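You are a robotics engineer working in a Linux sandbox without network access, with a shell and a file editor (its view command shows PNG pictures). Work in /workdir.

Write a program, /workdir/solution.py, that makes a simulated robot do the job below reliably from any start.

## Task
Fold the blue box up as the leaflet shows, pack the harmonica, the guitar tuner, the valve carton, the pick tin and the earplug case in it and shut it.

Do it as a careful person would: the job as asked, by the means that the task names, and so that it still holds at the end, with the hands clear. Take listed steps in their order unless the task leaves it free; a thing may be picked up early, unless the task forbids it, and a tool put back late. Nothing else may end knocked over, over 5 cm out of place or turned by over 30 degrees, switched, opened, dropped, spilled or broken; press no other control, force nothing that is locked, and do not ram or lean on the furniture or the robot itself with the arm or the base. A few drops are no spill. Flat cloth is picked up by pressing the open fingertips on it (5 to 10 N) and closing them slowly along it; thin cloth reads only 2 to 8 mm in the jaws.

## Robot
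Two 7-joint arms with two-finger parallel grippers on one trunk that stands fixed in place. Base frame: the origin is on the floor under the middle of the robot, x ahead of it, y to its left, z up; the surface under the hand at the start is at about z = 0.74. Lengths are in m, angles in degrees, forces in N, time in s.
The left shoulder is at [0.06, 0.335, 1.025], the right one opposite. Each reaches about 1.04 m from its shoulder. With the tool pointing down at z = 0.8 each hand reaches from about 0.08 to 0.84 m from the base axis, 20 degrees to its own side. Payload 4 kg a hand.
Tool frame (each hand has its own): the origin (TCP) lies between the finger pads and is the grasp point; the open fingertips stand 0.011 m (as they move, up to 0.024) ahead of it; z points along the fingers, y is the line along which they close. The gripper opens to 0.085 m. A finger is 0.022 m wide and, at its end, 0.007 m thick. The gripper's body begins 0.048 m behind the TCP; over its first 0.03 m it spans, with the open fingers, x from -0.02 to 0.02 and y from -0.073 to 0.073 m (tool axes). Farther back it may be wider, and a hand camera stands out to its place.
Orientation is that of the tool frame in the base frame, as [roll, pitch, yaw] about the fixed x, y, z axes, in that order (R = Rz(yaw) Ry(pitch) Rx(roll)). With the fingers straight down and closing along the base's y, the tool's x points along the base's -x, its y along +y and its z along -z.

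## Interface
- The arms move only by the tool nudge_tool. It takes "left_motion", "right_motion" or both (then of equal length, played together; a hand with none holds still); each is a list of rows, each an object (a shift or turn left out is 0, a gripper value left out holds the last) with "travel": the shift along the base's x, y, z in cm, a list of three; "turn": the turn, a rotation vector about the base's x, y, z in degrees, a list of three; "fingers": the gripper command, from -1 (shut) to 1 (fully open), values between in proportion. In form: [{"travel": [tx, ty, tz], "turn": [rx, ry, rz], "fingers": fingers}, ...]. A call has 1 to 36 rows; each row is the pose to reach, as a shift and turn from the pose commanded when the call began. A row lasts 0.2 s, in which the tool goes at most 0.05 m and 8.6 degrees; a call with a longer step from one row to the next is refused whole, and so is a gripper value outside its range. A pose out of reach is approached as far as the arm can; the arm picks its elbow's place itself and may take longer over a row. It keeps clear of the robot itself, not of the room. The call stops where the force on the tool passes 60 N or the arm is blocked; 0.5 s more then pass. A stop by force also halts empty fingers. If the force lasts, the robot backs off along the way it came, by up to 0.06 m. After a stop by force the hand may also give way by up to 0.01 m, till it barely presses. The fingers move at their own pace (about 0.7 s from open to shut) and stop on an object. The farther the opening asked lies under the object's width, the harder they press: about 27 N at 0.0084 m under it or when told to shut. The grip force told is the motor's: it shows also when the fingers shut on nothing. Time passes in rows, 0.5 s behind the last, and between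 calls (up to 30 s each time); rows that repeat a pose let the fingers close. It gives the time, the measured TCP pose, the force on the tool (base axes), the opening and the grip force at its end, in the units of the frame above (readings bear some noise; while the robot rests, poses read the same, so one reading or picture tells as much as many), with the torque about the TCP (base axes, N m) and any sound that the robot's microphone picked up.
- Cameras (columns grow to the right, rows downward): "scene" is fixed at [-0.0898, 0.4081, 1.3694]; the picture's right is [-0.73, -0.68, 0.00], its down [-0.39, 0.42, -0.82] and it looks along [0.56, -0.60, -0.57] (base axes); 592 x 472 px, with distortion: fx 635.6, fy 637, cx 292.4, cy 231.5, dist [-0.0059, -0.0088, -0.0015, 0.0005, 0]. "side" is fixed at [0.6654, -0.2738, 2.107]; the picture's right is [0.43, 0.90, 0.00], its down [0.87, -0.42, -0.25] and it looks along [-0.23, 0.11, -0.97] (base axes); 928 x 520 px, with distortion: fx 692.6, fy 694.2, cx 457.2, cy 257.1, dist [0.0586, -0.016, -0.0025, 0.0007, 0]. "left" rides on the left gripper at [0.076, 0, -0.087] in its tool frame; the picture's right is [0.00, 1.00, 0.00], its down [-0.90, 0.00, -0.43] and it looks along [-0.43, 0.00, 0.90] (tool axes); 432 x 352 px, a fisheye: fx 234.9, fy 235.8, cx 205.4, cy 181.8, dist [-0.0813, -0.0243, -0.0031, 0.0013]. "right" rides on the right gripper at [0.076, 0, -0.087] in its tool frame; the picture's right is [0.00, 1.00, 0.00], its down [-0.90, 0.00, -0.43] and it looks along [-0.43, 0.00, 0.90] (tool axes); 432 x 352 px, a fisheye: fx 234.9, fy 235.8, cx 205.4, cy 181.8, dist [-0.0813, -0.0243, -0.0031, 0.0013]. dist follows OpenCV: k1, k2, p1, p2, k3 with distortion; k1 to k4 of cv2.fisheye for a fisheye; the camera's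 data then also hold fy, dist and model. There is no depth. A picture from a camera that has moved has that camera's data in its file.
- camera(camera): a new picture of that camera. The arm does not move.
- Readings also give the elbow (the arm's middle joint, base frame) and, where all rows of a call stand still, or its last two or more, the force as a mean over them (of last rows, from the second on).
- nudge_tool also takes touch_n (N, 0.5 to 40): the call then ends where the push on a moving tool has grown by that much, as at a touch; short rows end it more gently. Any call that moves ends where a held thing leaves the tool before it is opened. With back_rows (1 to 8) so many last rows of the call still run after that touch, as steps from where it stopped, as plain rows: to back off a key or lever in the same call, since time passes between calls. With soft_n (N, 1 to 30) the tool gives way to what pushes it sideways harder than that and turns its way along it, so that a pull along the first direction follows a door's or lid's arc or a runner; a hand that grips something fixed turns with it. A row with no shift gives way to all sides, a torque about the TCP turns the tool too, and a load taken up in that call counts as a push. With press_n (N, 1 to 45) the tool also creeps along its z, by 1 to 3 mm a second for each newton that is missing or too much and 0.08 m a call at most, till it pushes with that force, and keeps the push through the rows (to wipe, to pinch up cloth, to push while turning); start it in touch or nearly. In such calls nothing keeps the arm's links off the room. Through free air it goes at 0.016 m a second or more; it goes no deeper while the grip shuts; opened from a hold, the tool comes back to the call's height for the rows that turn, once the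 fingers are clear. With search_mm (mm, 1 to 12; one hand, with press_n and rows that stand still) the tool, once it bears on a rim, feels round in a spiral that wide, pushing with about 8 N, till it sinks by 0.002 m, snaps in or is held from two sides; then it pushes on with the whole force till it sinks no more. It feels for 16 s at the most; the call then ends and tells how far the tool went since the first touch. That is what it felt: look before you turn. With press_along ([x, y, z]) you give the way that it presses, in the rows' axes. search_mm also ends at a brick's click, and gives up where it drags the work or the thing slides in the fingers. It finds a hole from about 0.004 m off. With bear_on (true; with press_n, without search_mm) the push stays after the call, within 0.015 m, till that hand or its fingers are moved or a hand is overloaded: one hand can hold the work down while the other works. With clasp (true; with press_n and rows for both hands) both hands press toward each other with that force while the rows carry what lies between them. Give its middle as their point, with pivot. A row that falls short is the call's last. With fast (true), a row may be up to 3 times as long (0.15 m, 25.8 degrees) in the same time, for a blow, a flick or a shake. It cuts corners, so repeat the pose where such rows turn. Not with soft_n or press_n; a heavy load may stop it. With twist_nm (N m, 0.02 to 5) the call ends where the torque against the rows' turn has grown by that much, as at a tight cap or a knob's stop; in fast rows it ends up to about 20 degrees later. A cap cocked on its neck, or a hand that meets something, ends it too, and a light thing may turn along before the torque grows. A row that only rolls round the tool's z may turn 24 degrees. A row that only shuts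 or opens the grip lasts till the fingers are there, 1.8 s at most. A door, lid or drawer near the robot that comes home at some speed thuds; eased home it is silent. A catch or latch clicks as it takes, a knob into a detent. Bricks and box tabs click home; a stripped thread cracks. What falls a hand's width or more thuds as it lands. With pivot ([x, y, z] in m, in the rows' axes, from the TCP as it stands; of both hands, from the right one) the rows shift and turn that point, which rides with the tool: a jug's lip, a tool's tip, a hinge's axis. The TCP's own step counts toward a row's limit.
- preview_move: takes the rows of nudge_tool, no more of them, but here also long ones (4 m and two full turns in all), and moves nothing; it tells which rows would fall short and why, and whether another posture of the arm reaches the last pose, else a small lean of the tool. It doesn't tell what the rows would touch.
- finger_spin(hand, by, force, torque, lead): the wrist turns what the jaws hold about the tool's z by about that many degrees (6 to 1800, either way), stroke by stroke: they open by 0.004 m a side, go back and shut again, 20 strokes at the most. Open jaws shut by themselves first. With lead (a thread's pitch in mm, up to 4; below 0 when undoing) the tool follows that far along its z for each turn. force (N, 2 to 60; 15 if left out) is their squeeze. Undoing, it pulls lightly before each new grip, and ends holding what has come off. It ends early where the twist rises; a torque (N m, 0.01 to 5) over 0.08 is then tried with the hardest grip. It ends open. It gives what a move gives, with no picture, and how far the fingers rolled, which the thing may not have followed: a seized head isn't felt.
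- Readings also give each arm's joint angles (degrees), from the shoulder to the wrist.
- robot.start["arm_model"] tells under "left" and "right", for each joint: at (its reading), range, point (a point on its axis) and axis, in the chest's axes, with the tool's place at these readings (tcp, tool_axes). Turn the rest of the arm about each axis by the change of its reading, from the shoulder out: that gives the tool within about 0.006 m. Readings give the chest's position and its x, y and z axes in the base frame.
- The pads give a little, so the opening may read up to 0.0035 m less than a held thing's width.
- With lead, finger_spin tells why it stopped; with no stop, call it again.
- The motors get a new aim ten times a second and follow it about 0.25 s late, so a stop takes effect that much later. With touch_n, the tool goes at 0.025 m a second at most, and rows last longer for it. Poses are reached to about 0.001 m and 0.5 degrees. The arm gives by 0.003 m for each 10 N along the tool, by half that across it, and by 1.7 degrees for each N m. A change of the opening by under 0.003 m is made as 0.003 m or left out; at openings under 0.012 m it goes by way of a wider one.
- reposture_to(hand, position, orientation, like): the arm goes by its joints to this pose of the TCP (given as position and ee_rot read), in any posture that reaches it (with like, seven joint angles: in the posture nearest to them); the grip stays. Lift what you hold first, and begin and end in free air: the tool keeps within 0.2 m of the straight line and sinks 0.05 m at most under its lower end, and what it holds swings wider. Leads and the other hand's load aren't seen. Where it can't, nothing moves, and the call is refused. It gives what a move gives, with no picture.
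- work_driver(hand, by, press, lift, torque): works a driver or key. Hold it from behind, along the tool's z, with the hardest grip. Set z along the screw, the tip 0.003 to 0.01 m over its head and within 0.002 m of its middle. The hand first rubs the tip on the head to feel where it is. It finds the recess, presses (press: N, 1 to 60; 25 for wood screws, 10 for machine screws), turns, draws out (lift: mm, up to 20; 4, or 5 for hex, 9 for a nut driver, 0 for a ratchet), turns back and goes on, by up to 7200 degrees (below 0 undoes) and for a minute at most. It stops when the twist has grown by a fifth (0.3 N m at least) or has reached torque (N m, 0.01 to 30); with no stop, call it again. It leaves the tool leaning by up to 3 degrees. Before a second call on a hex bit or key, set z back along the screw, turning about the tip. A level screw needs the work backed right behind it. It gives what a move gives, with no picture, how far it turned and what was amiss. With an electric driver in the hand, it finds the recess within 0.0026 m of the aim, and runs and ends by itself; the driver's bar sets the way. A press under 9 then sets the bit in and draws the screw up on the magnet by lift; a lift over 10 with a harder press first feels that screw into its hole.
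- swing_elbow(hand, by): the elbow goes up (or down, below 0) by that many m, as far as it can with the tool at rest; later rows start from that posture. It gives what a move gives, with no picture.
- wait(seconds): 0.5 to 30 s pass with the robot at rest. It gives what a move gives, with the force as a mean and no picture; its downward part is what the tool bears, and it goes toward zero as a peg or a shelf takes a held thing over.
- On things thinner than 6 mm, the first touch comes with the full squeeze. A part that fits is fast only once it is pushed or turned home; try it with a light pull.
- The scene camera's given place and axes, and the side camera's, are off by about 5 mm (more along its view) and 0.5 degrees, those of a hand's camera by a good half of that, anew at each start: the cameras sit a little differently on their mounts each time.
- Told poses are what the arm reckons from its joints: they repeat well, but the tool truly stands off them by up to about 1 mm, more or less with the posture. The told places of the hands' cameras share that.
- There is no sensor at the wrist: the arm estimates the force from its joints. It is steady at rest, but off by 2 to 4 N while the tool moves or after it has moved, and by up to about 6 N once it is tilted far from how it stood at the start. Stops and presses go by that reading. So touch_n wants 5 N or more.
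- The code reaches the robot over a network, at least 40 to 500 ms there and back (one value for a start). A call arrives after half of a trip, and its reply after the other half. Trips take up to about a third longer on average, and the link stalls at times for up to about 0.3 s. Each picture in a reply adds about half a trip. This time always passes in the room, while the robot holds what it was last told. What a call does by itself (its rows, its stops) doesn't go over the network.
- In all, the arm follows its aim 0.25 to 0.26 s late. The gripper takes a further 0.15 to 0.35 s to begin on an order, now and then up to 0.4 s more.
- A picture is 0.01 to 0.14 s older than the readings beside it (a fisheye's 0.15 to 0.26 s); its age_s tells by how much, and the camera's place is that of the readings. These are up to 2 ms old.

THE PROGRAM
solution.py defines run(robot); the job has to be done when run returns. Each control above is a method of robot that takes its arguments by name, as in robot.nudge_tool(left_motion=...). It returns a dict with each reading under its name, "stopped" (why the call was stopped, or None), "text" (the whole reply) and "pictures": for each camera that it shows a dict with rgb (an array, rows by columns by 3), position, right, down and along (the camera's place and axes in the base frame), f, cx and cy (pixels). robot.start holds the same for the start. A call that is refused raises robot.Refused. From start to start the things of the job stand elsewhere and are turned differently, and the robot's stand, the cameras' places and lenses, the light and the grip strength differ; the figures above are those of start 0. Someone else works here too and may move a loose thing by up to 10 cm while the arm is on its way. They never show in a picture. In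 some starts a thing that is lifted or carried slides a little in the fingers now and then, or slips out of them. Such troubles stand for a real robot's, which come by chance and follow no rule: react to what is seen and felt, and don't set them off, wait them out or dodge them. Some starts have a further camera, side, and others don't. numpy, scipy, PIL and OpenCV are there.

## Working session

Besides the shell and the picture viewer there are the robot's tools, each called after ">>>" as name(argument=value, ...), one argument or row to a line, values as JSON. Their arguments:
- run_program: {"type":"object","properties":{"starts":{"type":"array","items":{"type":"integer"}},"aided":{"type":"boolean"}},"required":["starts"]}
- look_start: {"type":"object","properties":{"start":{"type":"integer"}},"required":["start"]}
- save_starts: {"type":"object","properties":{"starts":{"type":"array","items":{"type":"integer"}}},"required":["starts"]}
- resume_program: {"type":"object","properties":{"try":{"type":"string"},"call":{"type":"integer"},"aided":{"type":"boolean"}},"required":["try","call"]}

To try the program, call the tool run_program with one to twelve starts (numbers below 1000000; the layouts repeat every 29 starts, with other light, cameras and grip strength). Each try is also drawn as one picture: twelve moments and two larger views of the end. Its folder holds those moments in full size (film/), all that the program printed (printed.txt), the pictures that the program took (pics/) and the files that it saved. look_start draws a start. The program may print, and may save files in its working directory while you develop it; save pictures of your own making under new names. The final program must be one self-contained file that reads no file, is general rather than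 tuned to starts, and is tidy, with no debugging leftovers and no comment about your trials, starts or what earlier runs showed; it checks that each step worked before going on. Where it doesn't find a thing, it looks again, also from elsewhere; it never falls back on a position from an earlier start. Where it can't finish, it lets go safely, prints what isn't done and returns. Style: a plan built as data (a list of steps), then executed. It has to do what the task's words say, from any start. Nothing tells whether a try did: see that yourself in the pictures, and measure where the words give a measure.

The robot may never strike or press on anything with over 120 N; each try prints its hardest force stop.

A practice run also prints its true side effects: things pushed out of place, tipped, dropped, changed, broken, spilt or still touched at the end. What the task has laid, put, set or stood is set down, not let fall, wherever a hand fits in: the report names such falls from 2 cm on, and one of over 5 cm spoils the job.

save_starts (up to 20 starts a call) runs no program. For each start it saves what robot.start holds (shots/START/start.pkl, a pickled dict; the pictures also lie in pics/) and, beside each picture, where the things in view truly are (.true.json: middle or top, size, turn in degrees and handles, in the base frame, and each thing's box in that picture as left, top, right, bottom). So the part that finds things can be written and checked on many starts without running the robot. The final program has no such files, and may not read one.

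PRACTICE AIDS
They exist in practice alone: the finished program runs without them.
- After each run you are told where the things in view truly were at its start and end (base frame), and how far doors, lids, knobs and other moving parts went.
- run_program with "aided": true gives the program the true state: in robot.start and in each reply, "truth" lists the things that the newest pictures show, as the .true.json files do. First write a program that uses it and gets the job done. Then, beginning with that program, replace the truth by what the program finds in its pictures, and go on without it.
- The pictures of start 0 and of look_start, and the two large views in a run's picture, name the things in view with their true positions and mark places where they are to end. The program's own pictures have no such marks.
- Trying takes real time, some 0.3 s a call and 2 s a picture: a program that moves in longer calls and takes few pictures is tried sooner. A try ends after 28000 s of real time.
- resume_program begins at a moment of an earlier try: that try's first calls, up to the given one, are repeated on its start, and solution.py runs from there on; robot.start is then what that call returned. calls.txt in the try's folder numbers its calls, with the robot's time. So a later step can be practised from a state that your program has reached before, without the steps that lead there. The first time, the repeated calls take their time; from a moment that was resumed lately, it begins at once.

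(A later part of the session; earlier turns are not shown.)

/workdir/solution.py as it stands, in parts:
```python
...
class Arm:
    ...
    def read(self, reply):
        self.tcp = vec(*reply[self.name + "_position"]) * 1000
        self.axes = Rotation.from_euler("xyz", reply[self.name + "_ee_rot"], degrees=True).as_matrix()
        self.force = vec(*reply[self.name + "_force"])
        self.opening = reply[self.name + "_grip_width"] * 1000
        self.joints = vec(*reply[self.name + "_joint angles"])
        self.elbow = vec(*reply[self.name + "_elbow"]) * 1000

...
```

View /workdir/runs/102_start280/pics/551_right.png

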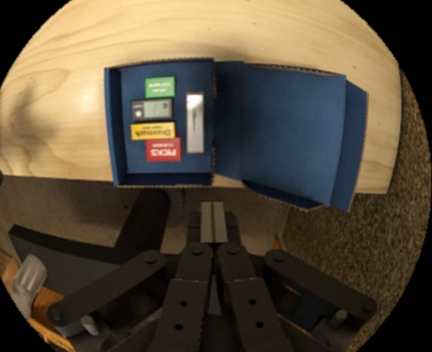

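View /workdir/runs/102_start280/pics/574_right.png

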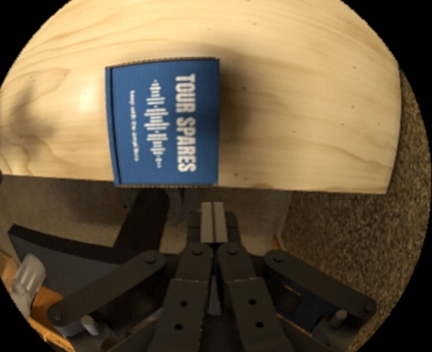

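```bash
cd /workdir; ls runs/102_start280 runs/102_start280/film; grep -nE "open\(|np\.load|pickle|imread|imwrite|truth|TODO|debug" solution.py | head; python3 -c "import ast;ast.parse(open('solution.py').read());print('ok')"
```

```text
runs/102_start280:
calls.txt
film
film.png
pics
printed.txt
solution.py

runs/102_start280/film:
00_0s.png
01_40s.png
02_68s.png
03_138s.png
04_200s.png
05_305s.png
06_392s.png
07_548s.png
08_755s.png
09_990s.png
10_1100s.png
11_1250s.png
ok
```

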